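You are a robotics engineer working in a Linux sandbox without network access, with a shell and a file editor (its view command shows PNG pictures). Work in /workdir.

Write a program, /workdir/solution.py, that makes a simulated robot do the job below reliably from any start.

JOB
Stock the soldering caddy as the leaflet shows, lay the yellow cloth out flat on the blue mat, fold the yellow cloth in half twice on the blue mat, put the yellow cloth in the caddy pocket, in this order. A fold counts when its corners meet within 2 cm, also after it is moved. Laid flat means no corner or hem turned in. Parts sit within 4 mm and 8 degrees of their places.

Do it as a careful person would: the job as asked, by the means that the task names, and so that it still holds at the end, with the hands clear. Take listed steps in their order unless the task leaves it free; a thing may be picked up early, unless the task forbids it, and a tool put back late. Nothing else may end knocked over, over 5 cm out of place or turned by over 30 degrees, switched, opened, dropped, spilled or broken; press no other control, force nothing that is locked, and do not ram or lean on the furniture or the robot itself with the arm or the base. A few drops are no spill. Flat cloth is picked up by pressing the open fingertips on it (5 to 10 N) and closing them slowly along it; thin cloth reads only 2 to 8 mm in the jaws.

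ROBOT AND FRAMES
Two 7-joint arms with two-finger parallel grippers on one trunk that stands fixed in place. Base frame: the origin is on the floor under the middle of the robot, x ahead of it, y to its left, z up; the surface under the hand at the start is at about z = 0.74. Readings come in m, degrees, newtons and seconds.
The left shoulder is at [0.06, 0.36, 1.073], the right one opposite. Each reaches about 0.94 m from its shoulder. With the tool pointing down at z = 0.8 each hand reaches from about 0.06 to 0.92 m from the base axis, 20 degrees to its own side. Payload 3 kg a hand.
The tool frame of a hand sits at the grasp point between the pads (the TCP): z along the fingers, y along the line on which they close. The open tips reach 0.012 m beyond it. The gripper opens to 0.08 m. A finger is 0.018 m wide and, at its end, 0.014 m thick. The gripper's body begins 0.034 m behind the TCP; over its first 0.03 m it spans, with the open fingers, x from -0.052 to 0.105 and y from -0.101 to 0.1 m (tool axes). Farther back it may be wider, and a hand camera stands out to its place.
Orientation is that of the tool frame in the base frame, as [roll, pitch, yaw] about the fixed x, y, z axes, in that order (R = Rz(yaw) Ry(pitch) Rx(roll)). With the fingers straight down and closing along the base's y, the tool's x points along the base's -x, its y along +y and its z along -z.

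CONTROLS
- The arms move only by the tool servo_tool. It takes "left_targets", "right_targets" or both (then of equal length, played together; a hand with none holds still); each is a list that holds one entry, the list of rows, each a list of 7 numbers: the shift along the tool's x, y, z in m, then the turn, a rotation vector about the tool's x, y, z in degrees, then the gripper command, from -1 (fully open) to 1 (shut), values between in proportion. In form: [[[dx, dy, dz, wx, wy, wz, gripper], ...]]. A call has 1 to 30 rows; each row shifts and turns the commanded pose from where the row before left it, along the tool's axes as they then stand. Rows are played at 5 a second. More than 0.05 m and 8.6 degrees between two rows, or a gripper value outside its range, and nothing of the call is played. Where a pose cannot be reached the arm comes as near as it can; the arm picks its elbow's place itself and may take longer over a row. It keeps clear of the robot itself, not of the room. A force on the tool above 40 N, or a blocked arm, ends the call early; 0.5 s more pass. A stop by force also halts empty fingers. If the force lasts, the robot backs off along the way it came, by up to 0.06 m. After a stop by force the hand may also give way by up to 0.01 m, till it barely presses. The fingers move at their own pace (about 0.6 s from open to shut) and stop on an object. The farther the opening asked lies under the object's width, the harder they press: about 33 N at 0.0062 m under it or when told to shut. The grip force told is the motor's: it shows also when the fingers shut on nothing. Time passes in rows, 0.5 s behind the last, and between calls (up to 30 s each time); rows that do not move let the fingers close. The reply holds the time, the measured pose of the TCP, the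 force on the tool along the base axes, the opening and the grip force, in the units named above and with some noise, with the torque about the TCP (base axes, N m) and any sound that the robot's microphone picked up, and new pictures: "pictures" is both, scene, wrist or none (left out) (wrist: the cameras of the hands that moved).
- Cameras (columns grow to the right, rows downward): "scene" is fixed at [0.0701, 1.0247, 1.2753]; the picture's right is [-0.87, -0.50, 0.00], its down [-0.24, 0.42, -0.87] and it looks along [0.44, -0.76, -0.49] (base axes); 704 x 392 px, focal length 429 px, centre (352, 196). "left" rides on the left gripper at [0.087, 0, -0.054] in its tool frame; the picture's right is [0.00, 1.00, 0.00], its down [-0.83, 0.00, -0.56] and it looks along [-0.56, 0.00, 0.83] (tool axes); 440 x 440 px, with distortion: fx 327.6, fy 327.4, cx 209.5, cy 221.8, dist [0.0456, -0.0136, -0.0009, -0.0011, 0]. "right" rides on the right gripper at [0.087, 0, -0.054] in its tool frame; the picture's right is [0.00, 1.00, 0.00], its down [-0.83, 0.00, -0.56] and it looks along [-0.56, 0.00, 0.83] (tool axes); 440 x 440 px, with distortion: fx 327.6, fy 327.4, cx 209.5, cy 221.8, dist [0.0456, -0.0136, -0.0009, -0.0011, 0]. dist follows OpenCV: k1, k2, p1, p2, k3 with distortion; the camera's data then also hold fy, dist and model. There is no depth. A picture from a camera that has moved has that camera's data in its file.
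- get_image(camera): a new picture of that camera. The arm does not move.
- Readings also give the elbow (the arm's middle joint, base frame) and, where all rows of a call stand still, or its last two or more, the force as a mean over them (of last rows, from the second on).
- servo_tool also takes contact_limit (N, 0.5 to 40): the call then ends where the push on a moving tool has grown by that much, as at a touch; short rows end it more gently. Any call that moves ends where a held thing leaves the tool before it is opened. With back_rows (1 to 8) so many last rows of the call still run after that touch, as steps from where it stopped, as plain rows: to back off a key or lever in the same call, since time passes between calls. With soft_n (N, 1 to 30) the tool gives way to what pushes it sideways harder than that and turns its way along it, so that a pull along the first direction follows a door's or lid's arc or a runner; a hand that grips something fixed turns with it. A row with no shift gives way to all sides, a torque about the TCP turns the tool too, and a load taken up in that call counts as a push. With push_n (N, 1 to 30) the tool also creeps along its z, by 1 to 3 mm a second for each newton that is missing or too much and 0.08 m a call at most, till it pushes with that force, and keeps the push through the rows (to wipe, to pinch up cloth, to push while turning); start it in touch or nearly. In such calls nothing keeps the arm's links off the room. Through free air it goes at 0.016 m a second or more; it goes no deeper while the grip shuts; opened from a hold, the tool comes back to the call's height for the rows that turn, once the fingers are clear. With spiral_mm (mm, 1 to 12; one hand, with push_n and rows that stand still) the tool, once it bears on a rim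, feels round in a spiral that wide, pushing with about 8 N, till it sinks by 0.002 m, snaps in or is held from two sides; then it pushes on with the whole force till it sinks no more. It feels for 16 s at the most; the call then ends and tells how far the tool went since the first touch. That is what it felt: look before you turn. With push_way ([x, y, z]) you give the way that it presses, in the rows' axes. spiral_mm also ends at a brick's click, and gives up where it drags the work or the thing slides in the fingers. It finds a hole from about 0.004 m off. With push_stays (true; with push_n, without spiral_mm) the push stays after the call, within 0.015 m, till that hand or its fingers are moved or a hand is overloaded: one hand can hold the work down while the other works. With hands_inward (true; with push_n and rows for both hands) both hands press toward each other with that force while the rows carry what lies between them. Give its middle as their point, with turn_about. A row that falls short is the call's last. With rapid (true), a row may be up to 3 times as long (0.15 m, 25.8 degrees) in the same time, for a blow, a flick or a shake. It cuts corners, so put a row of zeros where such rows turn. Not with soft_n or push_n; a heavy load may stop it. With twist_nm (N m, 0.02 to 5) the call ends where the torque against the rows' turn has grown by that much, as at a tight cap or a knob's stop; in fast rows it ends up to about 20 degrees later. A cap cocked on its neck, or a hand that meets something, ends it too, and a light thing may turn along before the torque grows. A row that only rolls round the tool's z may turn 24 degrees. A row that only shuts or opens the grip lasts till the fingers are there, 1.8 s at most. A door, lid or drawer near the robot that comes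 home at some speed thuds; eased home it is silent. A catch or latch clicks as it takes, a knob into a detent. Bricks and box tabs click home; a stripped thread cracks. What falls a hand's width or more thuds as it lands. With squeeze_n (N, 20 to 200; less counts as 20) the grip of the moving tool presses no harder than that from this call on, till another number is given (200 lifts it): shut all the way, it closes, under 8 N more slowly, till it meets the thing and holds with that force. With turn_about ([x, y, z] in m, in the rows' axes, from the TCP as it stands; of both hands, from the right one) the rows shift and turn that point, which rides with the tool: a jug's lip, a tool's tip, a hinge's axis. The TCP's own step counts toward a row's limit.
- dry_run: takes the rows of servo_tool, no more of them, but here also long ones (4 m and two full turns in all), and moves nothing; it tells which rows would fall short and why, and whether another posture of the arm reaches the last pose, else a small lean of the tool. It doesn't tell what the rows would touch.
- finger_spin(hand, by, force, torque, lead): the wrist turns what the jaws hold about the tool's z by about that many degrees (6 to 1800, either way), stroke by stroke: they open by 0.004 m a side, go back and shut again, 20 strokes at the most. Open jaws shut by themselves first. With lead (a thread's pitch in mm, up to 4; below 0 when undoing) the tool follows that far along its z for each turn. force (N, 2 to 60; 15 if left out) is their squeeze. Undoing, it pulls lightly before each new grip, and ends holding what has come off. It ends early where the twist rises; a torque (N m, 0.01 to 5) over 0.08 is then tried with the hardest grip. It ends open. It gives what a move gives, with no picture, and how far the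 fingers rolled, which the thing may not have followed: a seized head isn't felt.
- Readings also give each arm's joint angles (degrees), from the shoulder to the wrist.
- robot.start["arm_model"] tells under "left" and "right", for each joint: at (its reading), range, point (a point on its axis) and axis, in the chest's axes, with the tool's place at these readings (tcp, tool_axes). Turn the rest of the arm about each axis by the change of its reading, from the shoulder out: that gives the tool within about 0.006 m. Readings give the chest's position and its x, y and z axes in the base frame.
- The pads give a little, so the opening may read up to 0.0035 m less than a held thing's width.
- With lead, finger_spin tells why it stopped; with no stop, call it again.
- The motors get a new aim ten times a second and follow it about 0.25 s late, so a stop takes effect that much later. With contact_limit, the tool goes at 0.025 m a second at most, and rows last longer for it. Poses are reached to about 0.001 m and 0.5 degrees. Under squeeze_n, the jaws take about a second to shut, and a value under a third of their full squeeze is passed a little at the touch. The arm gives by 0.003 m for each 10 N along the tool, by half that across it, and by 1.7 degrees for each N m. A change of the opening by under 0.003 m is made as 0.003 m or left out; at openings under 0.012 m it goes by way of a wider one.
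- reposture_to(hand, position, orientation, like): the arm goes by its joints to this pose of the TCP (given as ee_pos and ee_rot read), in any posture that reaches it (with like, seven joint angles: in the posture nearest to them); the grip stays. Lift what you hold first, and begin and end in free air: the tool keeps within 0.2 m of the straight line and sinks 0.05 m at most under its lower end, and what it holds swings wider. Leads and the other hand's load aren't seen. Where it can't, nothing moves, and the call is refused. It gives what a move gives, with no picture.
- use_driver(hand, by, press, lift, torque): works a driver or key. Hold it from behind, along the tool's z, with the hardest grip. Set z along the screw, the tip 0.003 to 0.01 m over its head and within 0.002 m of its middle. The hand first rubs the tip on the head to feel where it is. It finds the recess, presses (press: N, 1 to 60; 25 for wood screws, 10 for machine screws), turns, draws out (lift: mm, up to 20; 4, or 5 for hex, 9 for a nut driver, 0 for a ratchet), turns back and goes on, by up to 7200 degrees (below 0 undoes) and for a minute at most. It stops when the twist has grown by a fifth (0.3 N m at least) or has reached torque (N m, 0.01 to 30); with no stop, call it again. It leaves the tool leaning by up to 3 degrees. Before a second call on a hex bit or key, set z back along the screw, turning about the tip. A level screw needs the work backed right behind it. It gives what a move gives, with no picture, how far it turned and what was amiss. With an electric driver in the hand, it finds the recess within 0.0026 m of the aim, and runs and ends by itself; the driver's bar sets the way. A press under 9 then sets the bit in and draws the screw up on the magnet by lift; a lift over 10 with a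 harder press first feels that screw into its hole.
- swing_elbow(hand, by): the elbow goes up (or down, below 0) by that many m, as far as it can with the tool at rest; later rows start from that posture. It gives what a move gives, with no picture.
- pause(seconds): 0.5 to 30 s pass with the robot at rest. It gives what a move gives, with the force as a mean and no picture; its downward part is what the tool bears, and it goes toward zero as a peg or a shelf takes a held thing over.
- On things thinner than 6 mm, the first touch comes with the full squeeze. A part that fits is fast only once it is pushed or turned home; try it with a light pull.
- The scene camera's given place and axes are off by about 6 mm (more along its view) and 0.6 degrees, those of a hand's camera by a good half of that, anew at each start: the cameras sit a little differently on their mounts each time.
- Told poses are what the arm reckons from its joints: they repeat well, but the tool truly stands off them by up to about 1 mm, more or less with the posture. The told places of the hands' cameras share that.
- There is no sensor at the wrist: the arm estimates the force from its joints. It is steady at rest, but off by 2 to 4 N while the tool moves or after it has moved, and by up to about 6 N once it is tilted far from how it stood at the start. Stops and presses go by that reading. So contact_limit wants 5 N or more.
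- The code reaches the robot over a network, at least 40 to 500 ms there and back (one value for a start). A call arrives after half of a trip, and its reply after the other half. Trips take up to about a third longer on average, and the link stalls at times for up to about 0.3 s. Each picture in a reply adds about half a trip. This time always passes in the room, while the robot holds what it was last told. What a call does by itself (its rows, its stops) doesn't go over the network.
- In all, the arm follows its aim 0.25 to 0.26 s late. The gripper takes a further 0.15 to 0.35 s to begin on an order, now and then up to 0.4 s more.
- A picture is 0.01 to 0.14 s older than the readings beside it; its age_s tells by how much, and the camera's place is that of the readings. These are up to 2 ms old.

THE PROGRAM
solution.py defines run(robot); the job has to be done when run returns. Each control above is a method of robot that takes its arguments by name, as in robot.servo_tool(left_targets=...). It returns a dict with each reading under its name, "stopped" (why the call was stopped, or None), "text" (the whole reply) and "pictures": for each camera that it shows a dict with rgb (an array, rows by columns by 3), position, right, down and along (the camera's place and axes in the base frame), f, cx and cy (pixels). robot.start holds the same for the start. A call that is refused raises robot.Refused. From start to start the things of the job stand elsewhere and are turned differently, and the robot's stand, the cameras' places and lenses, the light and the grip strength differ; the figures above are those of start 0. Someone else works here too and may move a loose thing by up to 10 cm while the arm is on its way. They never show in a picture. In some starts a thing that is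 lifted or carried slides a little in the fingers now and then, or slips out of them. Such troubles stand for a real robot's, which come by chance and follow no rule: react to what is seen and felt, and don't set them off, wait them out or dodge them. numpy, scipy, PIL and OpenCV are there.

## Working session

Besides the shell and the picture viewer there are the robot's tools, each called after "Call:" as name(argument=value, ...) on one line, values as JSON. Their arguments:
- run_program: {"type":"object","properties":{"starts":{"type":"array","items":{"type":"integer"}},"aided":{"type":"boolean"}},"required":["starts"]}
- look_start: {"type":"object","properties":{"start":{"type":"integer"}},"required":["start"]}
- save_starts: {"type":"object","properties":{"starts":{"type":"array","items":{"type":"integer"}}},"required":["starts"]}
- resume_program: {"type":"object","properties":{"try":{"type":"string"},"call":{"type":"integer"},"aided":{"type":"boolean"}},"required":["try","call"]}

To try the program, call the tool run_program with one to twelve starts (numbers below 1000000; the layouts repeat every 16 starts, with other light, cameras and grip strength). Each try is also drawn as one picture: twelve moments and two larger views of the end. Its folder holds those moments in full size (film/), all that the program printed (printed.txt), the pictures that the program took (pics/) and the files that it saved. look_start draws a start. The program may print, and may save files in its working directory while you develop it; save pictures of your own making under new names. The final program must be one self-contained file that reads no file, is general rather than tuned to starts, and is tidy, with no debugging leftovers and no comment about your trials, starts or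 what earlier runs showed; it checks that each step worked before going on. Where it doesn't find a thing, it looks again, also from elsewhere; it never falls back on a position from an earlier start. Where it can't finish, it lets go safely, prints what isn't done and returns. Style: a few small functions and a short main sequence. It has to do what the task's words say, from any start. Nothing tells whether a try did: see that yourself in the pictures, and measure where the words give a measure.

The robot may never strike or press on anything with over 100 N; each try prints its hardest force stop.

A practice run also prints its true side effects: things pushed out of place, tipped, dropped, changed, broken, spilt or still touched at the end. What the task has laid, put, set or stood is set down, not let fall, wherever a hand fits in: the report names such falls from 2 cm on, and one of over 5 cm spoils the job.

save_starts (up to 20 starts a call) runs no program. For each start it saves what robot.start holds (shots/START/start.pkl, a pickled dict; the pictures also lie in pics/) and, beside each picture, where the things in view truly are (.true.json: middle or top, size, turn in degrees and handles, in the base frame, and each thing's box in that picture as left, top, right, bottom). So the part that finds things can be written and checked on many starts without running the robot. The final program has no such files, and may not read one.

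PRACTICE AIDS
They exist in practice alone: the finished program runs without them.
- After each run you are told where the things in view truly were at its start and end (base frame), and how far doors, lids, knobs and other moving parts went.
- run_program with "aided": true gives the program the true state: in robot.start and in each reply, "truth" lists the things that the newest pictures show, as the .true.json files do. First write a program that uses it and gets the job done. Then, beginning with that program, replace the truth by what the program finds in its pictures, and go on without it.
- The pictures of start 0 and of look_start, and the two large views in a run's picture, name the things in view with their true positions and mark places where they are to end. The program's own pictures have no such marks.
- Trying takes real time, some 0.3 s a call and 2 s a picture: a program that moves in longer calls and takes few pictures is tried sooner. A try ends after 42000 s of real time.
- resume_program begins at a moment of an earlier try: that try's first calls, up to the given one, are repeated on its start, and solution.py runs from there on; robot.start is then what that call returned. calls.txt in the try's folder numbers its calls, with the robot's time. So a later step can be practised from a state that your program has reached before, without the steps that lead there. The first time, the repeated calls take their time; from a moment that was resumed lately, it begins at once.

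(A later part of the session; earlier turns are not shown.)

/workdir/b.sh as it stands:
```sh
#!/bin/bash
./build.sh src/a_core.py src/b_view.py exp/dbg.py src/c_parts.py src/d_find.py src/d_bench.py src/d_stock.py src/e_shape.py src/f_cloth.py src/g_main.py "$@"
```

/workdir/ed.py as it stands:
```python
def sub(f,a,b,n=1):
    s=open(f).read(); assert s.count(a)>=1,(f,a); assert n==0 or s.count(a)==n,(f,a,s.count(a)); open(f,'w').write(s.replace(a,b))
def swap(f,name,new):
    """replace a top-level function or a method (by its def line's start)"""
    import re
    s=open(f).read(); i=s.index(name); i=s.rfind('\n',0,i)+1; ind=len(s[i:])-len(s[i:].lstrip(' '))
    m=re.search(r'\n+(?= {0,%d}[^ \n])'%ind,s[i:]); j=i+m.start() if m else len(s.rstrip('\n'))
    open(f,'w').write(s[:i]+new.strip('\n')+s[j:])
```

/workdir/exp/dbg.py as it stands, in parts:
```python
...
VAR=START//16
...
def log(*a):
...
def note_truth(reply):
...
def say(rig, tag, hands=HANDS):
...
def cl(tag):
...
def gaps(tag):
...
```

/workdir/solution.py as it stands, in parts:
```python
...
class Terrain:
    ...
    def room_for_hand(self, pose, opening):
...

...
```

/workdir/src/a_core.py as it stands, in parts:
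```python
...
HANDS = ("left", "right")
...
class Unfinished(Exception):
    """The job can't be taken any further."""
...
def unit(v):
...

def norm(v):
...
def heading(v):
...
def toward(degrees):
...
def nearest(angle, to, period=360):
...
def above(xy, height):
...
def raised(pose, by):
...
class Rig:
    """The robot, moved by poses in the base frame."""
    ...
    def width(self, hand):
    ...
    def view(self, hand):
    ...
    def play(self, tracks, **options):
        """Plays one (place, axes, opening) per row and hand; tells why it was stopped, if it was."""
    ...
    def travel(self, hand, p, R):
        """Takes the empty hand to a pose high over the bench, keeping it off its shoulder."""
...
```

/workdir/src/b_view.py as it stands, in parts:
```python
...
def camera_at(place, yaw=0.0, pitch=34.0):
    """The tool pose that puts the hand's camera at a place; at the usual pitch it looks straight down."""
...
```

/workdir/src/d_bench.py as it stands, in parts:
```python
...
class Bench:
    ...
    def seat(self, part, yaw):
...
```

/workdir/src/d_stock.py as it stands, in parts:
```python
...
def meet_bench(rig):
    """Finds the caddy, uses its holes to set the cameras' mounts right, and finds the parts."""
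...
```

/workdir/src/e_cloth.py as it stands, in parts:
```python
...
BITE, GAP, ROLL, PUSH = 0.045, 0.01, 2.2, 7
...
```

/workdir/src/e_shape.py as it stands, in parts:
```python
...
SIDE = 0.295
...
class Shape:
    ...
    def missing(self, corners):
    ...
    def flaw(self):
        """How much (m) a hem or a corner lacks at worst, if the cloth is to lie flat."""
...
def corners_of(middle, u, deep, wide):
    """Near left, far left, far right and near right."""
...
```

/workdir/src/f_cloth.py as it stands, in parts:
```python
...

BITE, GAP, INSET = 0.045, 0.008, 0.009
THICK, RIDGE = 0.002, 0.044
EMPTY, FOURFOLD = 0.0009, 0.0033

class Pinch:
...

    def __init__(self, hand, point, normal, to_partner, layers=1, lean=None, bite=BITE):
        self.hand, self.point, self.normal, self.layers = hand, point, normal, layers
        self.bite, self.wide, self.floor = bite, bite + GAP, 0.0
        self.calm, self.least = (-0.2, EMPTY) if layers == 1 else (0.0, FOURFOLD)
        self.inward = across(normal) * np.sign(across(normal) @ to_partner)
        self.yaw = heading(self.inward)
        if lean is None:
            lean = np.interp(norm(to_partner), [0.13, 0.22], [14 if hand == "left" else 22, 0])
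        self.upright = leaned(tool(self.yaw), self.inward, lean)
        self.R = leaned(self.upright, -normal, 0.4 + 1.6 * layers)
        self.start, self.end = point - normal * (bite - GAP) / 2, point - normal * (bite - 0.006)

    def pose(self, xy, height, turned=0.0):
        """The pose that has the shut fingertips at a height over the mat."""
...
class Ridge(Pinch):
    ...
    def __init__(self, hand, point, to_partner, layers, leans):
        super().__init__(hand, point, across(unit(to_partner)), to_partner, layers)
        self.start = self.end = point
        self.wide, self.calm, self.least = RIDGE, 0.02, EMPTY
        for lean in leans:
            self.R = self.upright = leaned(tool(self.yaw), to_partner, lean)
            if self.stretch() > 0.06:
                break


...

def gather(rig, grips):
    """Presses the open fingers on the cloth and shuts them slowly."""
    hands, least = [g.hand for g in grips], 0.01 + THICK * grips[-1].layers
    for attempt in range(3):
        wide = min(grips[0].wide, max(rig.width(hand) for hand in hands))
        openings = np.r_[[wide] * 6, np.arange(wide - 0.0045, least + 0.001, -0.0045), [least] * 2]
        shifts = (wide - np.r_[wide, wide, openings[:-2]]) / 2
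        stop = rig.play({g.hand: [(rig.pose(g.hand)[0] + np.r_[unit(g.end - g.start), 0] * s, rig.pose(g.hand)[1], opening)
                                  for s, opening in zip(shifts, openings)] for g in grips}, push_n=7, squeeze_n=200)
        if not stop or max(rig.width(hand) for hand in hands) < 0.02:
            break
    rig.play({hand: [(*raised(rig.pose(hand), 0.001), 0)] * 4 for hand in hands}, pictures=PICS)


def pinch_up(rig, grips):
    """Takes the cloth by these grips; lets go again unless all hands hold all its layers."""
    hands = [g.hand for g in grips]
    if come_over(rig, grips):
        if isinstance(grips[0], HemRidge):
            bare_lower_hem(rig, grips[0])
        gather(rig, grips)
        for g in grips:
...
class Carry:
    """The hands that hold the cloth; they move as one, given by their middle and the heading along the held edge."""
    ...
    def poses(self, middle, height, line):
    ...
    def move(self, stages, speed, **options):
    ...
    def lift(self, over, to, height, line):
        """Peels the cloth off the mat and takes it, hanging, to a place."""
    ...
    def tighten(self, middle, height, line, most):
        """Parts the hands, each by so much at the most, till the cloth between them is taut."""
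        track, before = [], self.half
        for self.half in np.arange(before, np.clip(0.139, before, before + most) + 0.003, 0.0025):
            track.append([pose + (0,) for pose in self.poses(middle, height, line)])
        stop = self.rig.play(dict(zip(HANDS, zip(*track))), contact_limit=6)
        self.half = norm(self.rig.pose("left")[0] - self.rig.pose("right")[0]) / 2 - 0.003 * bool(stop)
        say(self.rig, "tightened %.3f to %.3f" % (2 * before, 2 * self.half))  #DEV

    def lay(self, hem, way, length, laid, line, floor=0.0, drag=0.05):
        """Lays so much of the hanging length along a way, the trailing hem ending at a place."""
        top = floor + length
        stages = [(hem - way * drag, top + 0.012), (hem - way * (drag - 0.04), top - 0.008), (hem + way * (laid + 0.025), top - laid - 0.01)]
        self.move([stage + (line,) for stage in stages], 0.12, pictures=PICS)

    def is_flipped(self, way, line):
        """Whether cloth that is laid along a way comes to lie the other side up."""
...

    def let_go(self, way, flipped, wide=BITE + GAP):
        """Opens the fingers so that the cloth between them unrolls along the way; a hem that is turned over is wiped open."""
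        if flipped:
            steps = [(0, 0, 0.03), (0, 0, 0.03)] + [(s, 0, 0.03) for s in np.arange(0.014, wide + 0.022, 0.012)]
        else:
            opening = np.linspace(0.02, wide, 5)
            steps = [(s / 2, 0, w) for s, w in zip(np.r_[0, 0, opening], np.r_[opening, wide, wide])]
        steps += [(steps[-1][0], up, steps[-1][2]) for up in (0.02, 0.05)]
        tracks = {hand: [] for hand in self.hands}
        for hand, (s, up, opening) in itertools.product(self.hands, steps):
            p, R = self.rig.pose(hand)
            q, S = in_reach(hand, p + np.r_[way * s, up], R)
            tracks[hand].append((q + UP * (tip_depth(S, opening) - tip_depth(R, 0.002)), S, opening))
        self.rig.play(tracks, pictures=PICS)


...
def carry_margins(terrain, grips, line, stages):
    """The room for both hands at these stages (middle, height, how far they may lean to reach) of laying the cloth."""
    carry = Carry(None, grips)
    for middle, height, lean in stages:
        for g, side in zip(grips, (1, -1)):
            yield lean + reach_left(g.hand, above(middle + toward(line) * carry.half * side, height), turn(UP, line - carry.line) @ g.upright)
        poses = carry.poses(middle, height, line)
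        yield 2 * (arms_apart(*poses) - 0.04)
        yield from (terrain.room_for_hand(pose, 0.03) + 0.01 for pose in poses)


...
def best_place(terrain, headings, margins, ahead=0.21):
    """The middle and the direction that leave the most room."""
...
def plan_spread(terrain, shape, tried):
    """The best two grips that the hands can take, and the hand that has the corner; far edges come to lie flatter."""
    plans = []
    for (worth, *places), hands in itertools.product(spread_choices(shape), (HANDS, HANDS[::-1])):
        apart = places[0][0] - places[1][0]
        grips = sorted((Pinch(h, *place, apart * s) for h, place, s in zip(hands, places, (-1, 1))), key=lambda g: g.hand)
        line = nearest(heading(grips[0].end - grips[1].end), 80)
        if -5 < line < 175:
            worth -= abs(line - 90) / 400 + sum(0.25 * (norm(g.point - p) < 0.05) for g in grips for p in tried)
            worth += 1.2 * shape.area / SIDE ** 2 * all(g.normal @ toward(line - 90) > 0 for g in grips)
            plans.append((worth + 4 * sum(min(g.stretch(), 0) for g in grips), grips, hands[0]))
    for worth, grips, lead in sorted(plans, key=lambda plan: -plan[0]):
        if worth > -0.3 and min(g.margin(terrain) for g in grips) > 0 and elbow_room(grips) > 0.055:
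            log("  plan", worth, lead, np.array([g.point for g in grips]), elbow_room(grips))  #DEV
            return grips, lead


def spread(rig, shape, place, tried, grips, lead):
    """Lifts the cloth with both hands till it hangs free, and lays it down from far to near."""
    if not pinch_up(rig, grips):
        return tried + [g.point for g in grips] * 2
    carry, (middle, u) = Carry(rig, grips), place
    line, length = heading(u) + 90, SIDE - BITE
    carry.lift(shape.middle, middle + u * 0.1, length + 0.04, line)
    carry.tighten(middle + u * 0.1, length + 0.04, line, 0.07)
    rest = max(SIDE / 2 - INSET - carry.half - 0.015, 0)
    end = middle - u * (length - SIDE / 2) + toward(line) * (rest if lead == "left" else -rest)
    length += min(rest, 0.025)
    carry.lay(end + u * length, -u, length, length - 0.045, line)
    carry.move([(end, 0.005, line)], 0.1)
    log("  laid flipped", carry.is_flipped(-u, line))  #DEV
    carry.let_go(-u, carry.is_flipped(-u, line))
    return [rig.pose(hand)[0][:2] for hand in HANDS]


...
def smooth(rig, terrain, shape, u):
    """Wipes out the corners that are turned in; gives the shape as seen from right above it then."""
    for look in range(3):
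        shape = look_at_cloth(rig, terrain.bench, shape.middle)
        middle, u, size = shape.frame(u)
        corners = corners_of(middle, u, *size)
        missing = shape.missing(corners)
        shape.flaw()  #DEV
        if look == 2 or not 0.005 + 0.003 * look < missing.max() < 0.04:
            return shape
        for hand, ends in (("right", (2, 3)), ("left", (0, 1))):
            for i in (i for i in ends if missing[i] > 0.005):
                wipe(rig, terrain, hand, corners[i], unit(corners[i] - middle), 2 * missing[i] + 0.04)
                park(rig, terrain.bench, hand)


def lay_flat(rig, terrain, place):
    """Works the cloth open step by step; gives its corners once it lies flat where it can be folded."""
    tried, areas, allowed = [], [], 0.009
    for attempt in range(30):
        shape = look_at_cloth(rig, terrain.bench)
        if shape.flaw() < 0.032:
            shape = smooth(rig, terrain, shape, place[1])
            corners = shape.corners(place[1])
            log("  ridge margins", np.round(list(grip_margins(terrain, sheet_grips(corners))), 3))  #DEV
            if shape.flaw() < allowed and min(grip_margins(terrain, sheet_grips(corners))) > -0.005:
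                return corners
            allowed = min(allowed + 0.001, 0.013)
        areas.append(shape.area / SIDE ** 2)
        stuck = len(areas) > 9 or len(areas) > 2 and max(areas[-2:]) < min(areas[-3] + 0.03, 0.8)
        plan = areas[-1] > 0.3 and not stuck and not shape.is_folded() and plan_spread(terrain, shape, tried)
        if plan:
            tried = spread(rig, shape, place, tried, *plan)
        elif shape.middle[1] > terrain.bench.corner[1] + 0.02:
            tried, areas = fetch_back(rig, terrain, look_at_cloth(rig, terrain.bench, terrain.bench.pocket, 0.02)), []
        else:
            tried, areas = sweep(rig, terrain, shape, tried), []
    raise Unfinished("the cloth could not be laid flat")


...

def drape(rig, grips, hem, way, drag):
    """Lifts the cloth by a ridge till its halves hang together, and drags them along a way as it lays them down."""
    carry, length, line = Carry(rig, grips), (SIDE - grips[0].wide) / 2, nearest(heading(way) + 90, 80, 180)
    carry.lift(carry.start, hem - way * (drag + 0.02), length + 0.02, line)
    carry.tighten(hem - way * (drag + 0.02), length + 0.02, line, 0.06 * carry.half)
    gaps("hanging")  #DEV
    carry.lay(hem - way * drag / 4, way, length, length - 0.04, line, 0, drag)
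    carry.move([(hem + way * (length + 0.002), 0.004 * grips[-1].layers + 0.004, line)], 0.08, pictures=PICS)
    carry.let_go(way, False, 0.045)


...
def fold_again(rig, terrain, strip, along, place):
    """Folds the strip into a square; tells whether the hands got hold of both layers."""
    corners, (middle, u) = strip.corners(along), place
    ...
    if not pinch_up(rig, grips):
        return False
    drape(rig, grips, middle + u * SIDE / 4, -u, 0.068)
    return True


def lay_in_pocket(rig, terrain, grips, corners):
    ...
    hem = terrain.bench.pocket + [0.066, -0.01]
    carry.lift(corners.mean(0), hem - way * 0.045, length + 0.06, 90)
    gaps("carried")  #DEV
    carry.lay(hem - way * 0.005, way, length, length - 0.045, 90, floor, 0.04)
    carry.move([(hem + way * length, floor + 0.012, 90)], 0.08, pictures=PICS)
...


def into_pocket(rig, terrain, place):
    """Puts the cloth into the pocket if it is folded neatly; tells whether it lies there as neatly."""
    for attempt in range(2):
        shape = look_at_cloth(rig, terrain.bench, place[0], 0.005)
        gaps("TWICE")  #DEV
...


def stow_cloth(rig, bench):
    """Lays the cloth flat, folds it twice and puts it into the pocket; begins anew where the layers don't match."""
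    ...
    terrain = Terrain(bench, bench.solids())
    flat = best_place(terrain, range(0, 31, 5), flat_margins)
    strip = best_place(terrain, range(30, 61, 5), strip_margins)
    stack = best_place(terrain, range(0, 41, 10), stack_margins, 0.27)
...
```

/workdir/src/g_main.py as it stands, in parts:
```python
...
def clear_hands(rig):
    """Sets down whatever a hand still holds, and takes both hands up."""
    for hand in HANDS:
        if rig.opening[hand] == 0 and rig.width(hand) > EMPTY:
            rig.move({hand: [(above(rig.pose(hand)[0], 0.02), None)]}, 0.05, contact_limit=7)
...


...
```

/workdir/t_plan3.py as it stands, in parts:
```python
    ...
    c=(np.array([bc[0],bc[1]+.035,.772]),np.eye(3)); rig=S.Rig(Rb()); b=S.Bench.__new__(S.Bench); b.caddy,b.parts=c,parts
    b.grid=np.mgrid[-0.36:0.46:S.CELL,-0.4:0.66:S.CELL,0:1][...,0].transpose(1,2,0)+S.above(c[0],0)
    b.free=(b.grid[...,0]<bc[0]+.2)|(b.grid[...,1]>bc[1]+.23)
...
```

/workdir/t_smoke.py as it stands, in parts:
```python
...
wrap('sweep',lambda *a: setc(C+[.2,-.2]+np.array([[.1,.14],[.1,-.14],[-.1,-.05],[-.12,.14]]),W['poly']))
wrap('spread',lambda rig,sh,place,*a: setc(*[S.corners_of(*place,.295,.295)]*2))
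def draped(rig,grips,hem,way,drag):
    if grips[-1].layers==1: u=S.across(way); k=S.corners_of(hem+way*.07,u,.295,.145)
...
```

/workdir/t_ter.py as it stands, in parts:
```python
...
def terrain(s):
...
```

```bash
cd /workdir && python3 - <<'E'
from ed import *
f='src/f_cloth.py'
sub(f,"BITE, GAP, INSET = 0.045, 0.008, 0.009\n","BITE, GAP, INSET = 0.054, 0.008, 0.009\nLOOP, HANGING = 0.028, 0.25\nHOLD = 0\n")
sub(f,"EMPTY, FOURFOLD = 0.0009, 0.0033","EMPTY, FOURFOLD = 0.0009, 0.0033")
sub(f,"lean=None, bite=BITE):","lean=None, bite=None):\n        bite = bite or BITE")
sub(f,"""        self.calm, self.least = (-0.2, EMPTY) if layers == 1 else (0.0, FOURFOLD)
""","""        self.calm, self.least = (-0.2, EMPTY) if layers == 1 else (0.0, 0.003 if hand == "left" else 0.0015)
        self.gathered = LOOP if layers == 1 else 0.01 + THICK * layers
""")
sub(f,"""        self.wide, self.calm, self.least = RIDGE, 0.02, EMPTY
""","""        self.wide, self.calm, self.least, self.gathered = RIDGE, 0.02, EMPTY, 0.01 + THICK * layers
""")
swap(f,'def gather(','''
def gather(rig, grips):
    """Presses the open fingers on the cloth and shuts them slowly; a hem is held as an open loop, which leaves no crease."""
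    hands, least = [g.hand for g in grips], grips[-1].gathered
    for attempt in range(3):
        wide = min(grips[0].wide, max(rig.width(hand) for hand in hands))
        openings = np.r_[[wide] * 6, np.arange(wide - 0.0045, least + 0.001, -0.0045), [least] * 2]
        shifts = (wide - np.r_[wide, wide, openings[:-2]]) / 2
        stop = rig.play({g.hand: [(rig.pose(g.hand)[0] + np.r_[unit(g.end - g.start), 0] * s, rig.pose(g.hand)[1], opening)
                                  for s, opening in zip(shifts, openings)] for g in grips}, push_n=7, squeeze_n=200)
        if not stop or max(rig.width(hand) for hand in hands) < least + 0.007:
            break
    if least == LOOP:
        rig.play({hand: [(*raised(rig.pose(hand), 0.0025), opening) for opening in (least, HOLD, HOLD, HOLD, HOLD)] for hand in hands}, squeeze_n=20, pictures=PICS)
        log("  LOOP", BITE, LOOP, HOLD, *[(rig.width(h), rig.now[h + "_gripper_force"]) for h in hands])  #DEV
        loose = [hand for hand in hands if HOLD and rig.now[hand + "_gripper_force"] < 5]
        if loose:
            rig.play({hand: [(*rig.pose(hand), 0)] * 3 for hand in loose})
    else:
        rig.play({hand: [(*raised(rig.pose(hand), 0.001), 0)] * 4 for hand in hands}, pictures=PICS)
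''')
sub(f,"""            track.append([pose + (0,) for pose in self.poses(middle, height, line)])""","""            track.append([pose + (self.rig.opening[hand],) for hand, pose in zip(HANDS, self.poses(middle, height, line))])""")
swap(f,'    def lay(','''
    def lay(self, hem, way, length, laid, line, floor=0.0, drag=0.05, aside=0.0):
        """Lays so much of the hanging length along a way, the trailing hem ending at a place; it may come in from the left."""
        top, left = floor + length, toward(line) * aside
        stages = [(hem - way * drag + left, top + 0.012), (hem - way * (drag - 0.04) + left * 0.7, top - 0.008),
                  (hem + way * (laid + 0.025), top - laid - 0.01)]
        self.move([stage + (line,) for stage in stages], 0.12, pictures=PICS)
''')
sub(f,"def let_go(self, way, flipped, wide=BITE + GAP):","def let_go(self, way, flipped, wide=0.058, push=0.0):")
sub(f,"""zip(np.r_[0, 0, opening], np.r_[opening, wide, wide])]
""","""zip(np.r_[0, 0, opening], np.r_[opening, wide, wide])]
            steps += [(wide / 2 + push * s, 0, wide) for s in (0.33, 0.67, 1) if push]
""")
sub(f,"""        if -5 < line < 175:
            worth -= abs(line - 90) / 400 + sum(0.25 * (norm(g.point - p) < 0.05) for g in grips for p in tried)
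            worth += 1.2 * shape.area""","""        if -5 < line < 182:
            worth -= abs(line - 90) / 400 + sum(0.25 * (norm(g.point - p) < 0.05) for g in grips for p in tried)
            worth += 0.15 * (hands[0] == "left") + 2 * shape.area""")
swap(f,'def spread(','''
def spread(rig, shape, places, tried, grips, lead):
    """Lifts the cloth with both hands till it hangs free, and lays it down from far to near."""
    if not pinch_up(rig, grips):
        return tried + [g.point for g in grips] * 2
    carry, (middle, u) = Carry(rig, grips), places[0]
    carry.lift(shape.middle, middle + u * 0.1, HANGING + 0.04, heading(u) + 90)
    carry.tighten(middle + u * 0.1, HANGING + 0.04, heading(u) + 90, 0.07)
    rest = max(SIDE / 2 - INSET - carry.half - 0.015, 0)
    middle, u = places[int(rest > 0.01 and lead == "left")]
    line, length = heading(u) + 90, HANGING + min(rest, 0.025)
    end = middle - u * (HANGING - SIDE / 2) + toward(line) * (rest if lead == "left" else -rest)
    say(rig, "  hung rest %.3f" % rest, HANDS)  #DEV
    carry.move([(end + u * (length - 0.03), length + 0.035, line)] * 3, 0.18)
    carry.lay(end + u * length, -u, length, length - 0.045, line)
    carry.move([(end, 0.005, line)], 0.1)
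    log("  laid flipped", carry.is_flipped(-u, line))  #DEV
    carry.let_go(-u, carry.is_flipped(-u, line))
    return [rig.pose(hand)[0][:2] for hand in HANDS]
''')
sub(f,"0.005 + 0.003 * look < missing.max()","0.008 + 0.002 * look < missing.max()")
sub(f,"if missing[i] > 0.005):","if missing[i] > 0.008):")
sub(f,"def lay_flat(rig, terrain, place):","def lay_flat(rig, terrain, places):")
sub(f,"""            shape = smooth(rig, terrain, shape, place[1])
            corners = shape.corners(place[1])""","""            shape = smooth(rig, terrain, shape, places[0][1])
            corners = shape.corners(places[0][1])""")
sub(f,"tried = spread(rig, shape, place, tried, *plan)","tried = spread(rig, shape, places, tried, *plan)")
swap(f,'def drape(','''
def drape(rig, grips, hem, way, drag, aside=0.0):
    """Lifts the cloth by a ridge till its halves hang together, and drags them along a way as it lays them down."""
    carry, length, line = Carry(rig, grips), (SIDE - grips[0].wide) / 2, nearest(heading(way) + 90, 80, 180)
    start = hem - way * (drag + 0.02) + toward(line) * aside
    carry.lift(carry.start, start, length + 0.02, line)
    carry.tighten(start, length + 0.02, line, 0.06 * carry.half)
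    gaps("hanging")  #DEV
    carry.lay(hem - way * drag / 4, way, length, length - 0.04, line, 0, drag, aside)
    carry.move([(hem + way * (length + 0.002), 0.004 * grips[-1].layers + 0.004, line)], 0.08, pictures=PICS)
    gaps("draped")  #DEV
    carry.let_go(way, False, 0.045, PUSH * (grips[-1].layers > 1))
''')
sub(f,"middle + u * SIDE / 4, -u, 0.068)","middle + u * SIDE / 4, -u, 0.068, 0.045)")
sub(f,"carry.lift(corners.mean(0), hem - way * 0.045, length + 0.06, 90)","carry.lift(corners.mean(0), hem - way * 0.045 + [0, 0.02], length + 0.06, 90)")
sub(f,"90, floor, 0.04)","90, floor, 0.04, 0.024)")
sub(f,"""    for attempt in range(2):
        shape = look_at_cloth(rig, terrain.bench, place[0], 0.005)""","""    for attempt in range(3):
        shape = look_at_cloth(rig, terrain.bench, place[0], 0.005)""")
sub(f,"""    flat = best_place(terrain, range(0, 31, 5), flat_margins)
""","""    rig.keep_off = terrain.keep_off
    flat = [best_place(terrain, range(0, 31, 5), flat_margins), best_place(terrain, range(-30, -14, 5), aslant_margins)]
""")
sub('src/g_main.py',"if rig.opening[hand] == 0 and","if rig.opening[hand] < 0.015 and")
E
cat > exp/e25.py <<'E'
PICS='wrist'; T_CLOTH=700; LIMIT=[1e9]; PUSH=[0,.02][VAR%2]
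_look,_plan,_smooth=look_at_cloth,plan_spread,smooth; RNG=np.random.default_rng(START)
def look_at_cloth(rig,bench,middle=None,height=.002):
    global BITE,LOOP,HOLD
    if middle is None and rig.now['t']>LIMIT[0]: raise Unfinished('time')
    if middle is None: BITE,LOOP,HOLD=float(RNG.choice([.05,.054,.058])),float(RNG.choice([.024,.031])),float(RNG.choice([0,.012]))
    return _look(rig,bench,middle,height)
def smooth(rig,terrain,shape,u):
    shape=_smooth(rig,terrain,shape,u)
    if shape.flaw()<.02:
        rig.travel('right',*camera_at(above(shape.middle-toward(heading(u)+80)*.3,.3),heading(u)+80,-4)); rig.view('right'); say(rig,'SIDE',['right']); cl('side')
    return shape
def run(robot):
    import traceback
    rig=Rig(robot); note_truth(robot.start); bench=meet_bench(rig)
    log('SETUP',START,(bench.caddy[0].round(4).tolist(),rig.mount['left'].round(4).tolist(),rig.mount['right'].round(4).tolist()))
    for p in bench.parts: p.pose=bench.seat(p,90)
    _look(rig,bench); bench.free=ndimage.minimum_filter1d(ndimage.maximum_filter1d(bench.free,25),25); LIMIT[0]=rig.now['t']+T_CLOTH
    try: stow_cloth(rig,bench); print('done',rig.now['t'])
    except Unfinished as why: print('UNFINISHED',why); clear_hands(rig)
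    except Exception: log(traceback.format_exc()); print('CRASH'); clear_hands(rig)
    say(rig,'END')
E
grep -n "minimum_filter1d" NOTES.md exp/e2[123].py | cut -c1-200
```

```text
exp/e21.py:16:    look_at_cloth(rig,bench); bench.free=ndimage.minimum_filter1d(bench.free,25); terrain=Terrain(bench,bench.solids())
exp/e22.py:11:    look_at_cloth(rig,bench); bench.free=ndimage.minimum_filter1d(bench.free,25); terrain=Terrain(bench,bench.solids())
exp/e23.py:15:    _look(rig,bench); bench.free=ndimage.minimum_filter1d(bench.free,25); terrain=Terrain(bench,bench.solids())
```

```bash
cd /workdir && python3 - <<'E'
from ed import *
sub('exp/e25.py',"bench.free=ndimage.minimum_filter1d(ndimage.maximum_filter1d(bench.free,25),25); ","")
sub('t_smoke.py',"S.corners_of(*place,.295,.295)","S.corners_of(*place[0],.295,.295)")
sub('t_smoke.py',"def draped(rig,grips,hem,way,drag):","def draped(rig,grips,hem,way,*a):")
E
./b.sh exp/e25.py && for L in 1 4; do python3 t_smoke.py $L | tail -22 | cut -c1-150; done; sed -i 's/-0.4:0.66/-0.8:0.66/' t_plan3.py; (timeout 500 python3 t_plan3.py 0 13 4 2>&1 | tail -3)
```

```text
1906 solution.py
tightened 0.264 to 0.284 t 249.8 real 3 | l [0.6155, -0.0291, 1.042] F [0.0, -0.1, 0.1] w 0.004 | r [0.6794, -0.3059, 1.042] F [0.0, 0.0, 0.1] w 0.004
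  hung rest 0.000 t 249.8 real 3 | l [0.6155, -0.0291, 1.042] F [0.0, -0.1, 0.1] w 0.004 | r [0.6794, -0.3059, 1.042] F [0.0, 0.0, 0.1] w 0.004
  laid flipped True
SIDE t 274.5 real 3 | r [0.5605, -0.3984, 0.9922] F [0.0, 0.0, 0.1] w 0.08
side [[0.3731001349284578, -0.07946069595989783, 0.745], [0.6605393040401021, -0.013100134928457657, 0.745], [0.7268998650715423, -0.300539304040102, 
  ridge margins [0.135, 0.042, 0.272, 0.065, 0.018]
AIM off [-0.2, -0.0] len [295.0, 295.0] z [5.0, 5.0, 5.0, 5.0] w 0.044 open 1
pinched Ridge 1 stretch [0.16 0.06] t 285.4 real 3 | l [0.5204, -0.0627, 0.763] F [0.0, -0.1, 0.1] w 0.004 | r [0.5794, -0.3174, 0.7649] F [0.0, 0.0, 
tightened 0.261 to 0.282 t 291.2 real 3 | l [0.5062, 0.002, 0.8975] F [0.0, -0.1, 0.1] w 0.004 | r [0.3447, -0.2286, 0.8996] F [0.0, 0.0, 0.1] w 0.004
  folded? [0.9, -2.1, 1.1, -2.3] missing [1.0, 1.0, 1.0, 1.0] 0.988
  strip margins [0.144, 0.108, 0.045, 0.089, 0.065]
  hem lacks 0.0045
pinched HemRidge 2 stretch [0.16 0.13] t 328.5 real 3 | l [0.4843, -0.1545, 0.7651] F [0.0, -0.1, 0.1] w 0.004 | r [0.5818, -0.2228, 0.7676] F [0.0, 0
tightened 0.119 to 0.129 t 333.9 real 3 | l [0.6735, -0.0121, 0.9] F [0.0, -0.1, 0.1] w 0.004 | r [0.7565, -0.111, 0.9001] F [0.0, 0.0, 0.1] w 0.004
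  folded? [-1.3, -2.0, -1.5, -2.0] missing [1.0, 1.0, 1.0, 1.0] 0.976
  stack margins [0.237, 0.139, 0.04, 0.099, 0.062]
pinched Pinch 4 stretch [0.24 0.14] t 363.6 real 3 | l [0.5457, -0.1794, 0.774] F [0.0, -0.1, 0.1] w 0.004 | r [0.6278, -0.277, 0.7758] F [0.0, 0.0, 0
  pocket room [0.01119999960064888, 0.017000000923871994]
  inside 0.0749
  folded? [-6.1, -6.4, -6.3, -6.0] missing [1.0, 1.0, 1.0, 1.0] 0.914
END t 381.5 real 4 | l [0.53, 0.44, 1.02] F [0.0, -0.1, 0.1] w 0.08 | r [0.5428, 0.1492, 1.0295] F [0.0, 0.0, 0.1] w 0.08

pinched Ridge 1 stretch [0.14 0.03] t 297.1 real 3 | l [0.4357, -0.117, 0.763] F [-0.1, 0.1, 0.0] w 0.004 | r [0.5251, -0.3627, 0.7655] F [0.1, 0.0, 0
tightened 0.261 to 0.282 t 303.7 real 3 | l [0.5386, -0.0397, 0.8975] F [-0.1, 0.1, 0.0] w 0.004 | r [0.308, -0.2012, 0.8989] F [0.1, 0.0, 0.1] w 0.00
  KEPT OFF [0.6201, -0.1561, 0.7966] [-0.025, 0.0, 0.0075]
  KEPT OFF [0.6307, -0.1712, 0.782] [-0.04, 0.0, 0.012]
  KEPT OFF [0.6018, -0.1756, 0.7874] [-0.005, 0.0, 0.0015]
  KEPT OFF [0.6129, -0.18, 0.7808] [-0.02, 0.0, 0.006]
  KEPT OFF [0.624, -0.1845, 0.7743] [-0.025, 0.0, 0.0075]
  KEPT OFF [0.6351, -0.1889, 0.7677] [-0.04, 0.0, 0.012]
  KEPT OFF [0.6461, -0.1933, 0.7611] [-0.04, 0.0, 0.012]
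  folded? [1.1, -2.5, 0.9, -2.8] missing [1.0, 1.0, 1.0, 1.0] 0.984
  strip margins [0.15, 0.032, 0.049, 0.107, 0.032]
  hem lacks 0.0045
pinched HemRidge 2 stretch [0.17 0.05] t 340.6 real 3 | l [0.4646, -0.1792, 0.7651] F [-0.1, 0.1, 0.0] w 0.004 | r [0.5326, -0.2762, 0.7676] F [0.1, 0
tightened 0.118 to 0.128 t 345.2 real 3 | l [0.5737, -0.0574, 0.9] F [-0.1, 0.1, 0.0] w 0.004 | r [0.6563, -0.1558, 0.9001] F [0.1, 0.0, 0.1] w 0.004
  folded? [-1.3, -2.0, -1.5, -2.0] missing [1.0, 1.0, 1.0, 1.0] 0.976
  stack margins [0.215, 0.041, 0.036, 0.097, 0.041]
pinched Pinch 4 stretch [0.21 0.04] t 374.9 real 4 | l [0.4457, -0.2244, 0.774] F [-0.1, 0.1, 0.0] w 0.004 | r [0.5278, -0.322, 0.7758] F [0.1, 0.0, 0
  pocket room [0.01119999960064888, 0.017000000923871994]
  inside 0.0731
  folded? [-6.6, -6.0, -6.9, -6.0] missing [1.0, 1.0, 1.0, 1.0] 0.913
END t 392.8 real 4 | l [0.5, 0.39, 1.02] F [-0.1, 0.1, 0.0] w 0.08 | r [0.4679, 0.1306, 1.0215] F [0.1, 0.0, 0.1] w 0.08

13 OK  swab! clea_T clea^ clea! flux! sold! brai! mask! tinn! past! 15s 
4 OK  swab^ swab! clea^ clea! flux! sold_ sold^ sold! (brai) mask^* brai^ brai! mask! tinn^ tinn! past! 31s 
```

```bash
cd /workdir && python3 - <<'E'
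from ed import *
sub('src/f_cloth.py',"        yield from (terrain.room_for_hand(pose, 0.03) + 0.01 for pose in poses)\n","        yield from (2 * terrain.room_for_hand(pose, 0.03) for pose in poses)\n")
E
./b.sh exp/e25.py && python3 t_place.py && python3 t_smoke.py 3 | tail -3 | cut -c1-150; cp solution.py exp/sol_040.py
```

```text
1906 solution.py
0 [ 0.4  -0.08]   [ 0.195 -0.205] 13 13 [0, 9, 4]   [ 0.175 -0.21 ] -15 0 [0, 3, 5]   [ 0.15  -0.185] 60 6 [3, 0, 11]   [ 0.21 -0.22] 20 44 [3, 4, 5] 3s
1 [0.35 0.02]   [ 0.195 -0.205] 13 11 [9, 0, 5]   [ 0.2  -0.24] -15 23 [0, 5, 3]   [ 0.195 -0.205] 48 35 [0, 11, 3]   [ 0.27 -0.18] 40 44 [3, 9, 0] 2s
2 [0.35 0.07]   [ 0.24 -0.21] 0 48 [0, 2, 5]   [ 0.21  -0.235] -12 34 [0, 3, 4]   [ 0.205 -0.21 ] 43 40 [0, 11, 3]   [ 0.27 -0.18] 30 44 [3, 0, 13] 1s
3 [ 0.3  -0.08]   [ 0.205 -0.205] 13 17 [0, 2, 5]   [ 0.195 -0.23 ] -15 20 [0, 5, 4]   [ 0.185 -0.2  ] 55 25 [0, 3, 7]   [ 0.25 -0.22] 30 44 [3, 2, 5] 2s
4 [ 0.25 -0.03]   [ 0.22 -0.21] 23 2 [0, 9, 5]   [ 0.235 -0.23 ] -23 15 [7, 5, 4]   [ 0.245 -0.21 ] 48 36 [0, 7, 11]   [ 0.27  -0.175] 43 42 [10, 3, 5] 2s
6 [ 0.35 -0.13]   [ 0.2   -0.205] 13 16 [9, 0, 5]   [ 0.18 -0.21] -15 5 [0, 3, 11]   [ 0.155 -0.18 ] 57 4 [11, 0, 3]   [ 0.25 -0.16] 30 44 [3, 0, 4] 2s
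8 [ 0.25 -0.03]   [ 0.225 -0.21 ] 20 2 [2, 5, 0]   [ 0.23  -0.235] -33 0 [0, 7, 5]   [ 0.245 -0.21 ] 37 11 [0, 7, 11]   [ 0.275 -0.21 ] 40 40 [3, 9, 5] 2s
10 [ 0.3  -0.13]   [ 0.24  -0.205] 13 23 [0, 9, 5]   [ 0.195 -0.22 ] -15 19 [3, 4, 0]   [ 0.185 -0.185] 55 9 [0, 11, 3]   [ 0.31 -0.16] 30 44 [3, 4, 0] 2s
11 [ 0.35 -0.03]   [ 0.235 -0.205] 8 33 [0, 9, 5]   [ 0.2   -0.225] -15 23 [4, 3, 0]   [ 0.18  -0.205] 55 29 [0, 11, 3]   [ 0.27 -0.18] 30 44 [3, 0, 13] 2s
12 [ 0.3  -0.08]   [ 0.205 -0.205] 13 17 [0, 2, 5]   [ 0.195 -0.23 ] -12 23 [0, 5, 3]   [ 0.185 -0.2  ] 55 25 [0, 3, 7]   [ 0.25 -0.22] 30 44 [3, 2, 5] 2s
13 [ 0.35 -0.08]   [ 0.2   -0.195] 5 25 [0, 5, 9]   [ 0.19 -0.22] -15 14 [3, 0, 4]   [ 0.17 -0.19] 55 15 [0, 11, 3]   [ 0.25 -0.22] 30 44 [3, 4, 5] 2s
15 [ 0.25 -0.08]   [ 0.28  -0.195] 10 27 [0, 5, 10]   [ 0.225 -0.235] -12 32 [3, 7, 0]   [ 0.24 -0.2 ] 55 24 [3, 0, 11]   [ 0.35 -0.22] 30 44 [3, 4, 5] 1s
  folded? [-6.4, -6.2, -6.1, -6.4] missing [1.0, 1.0, 1.0, 1.0] 0.914
END t 388.8 real 6 | l [0.5, 0.34, 1.02] F [-0.1, 0.0, 0.0] w 0.08 | r [0.5224, 0.0763, 1.0215] F [0.0, -0.2, 0.0] w 0.08
```

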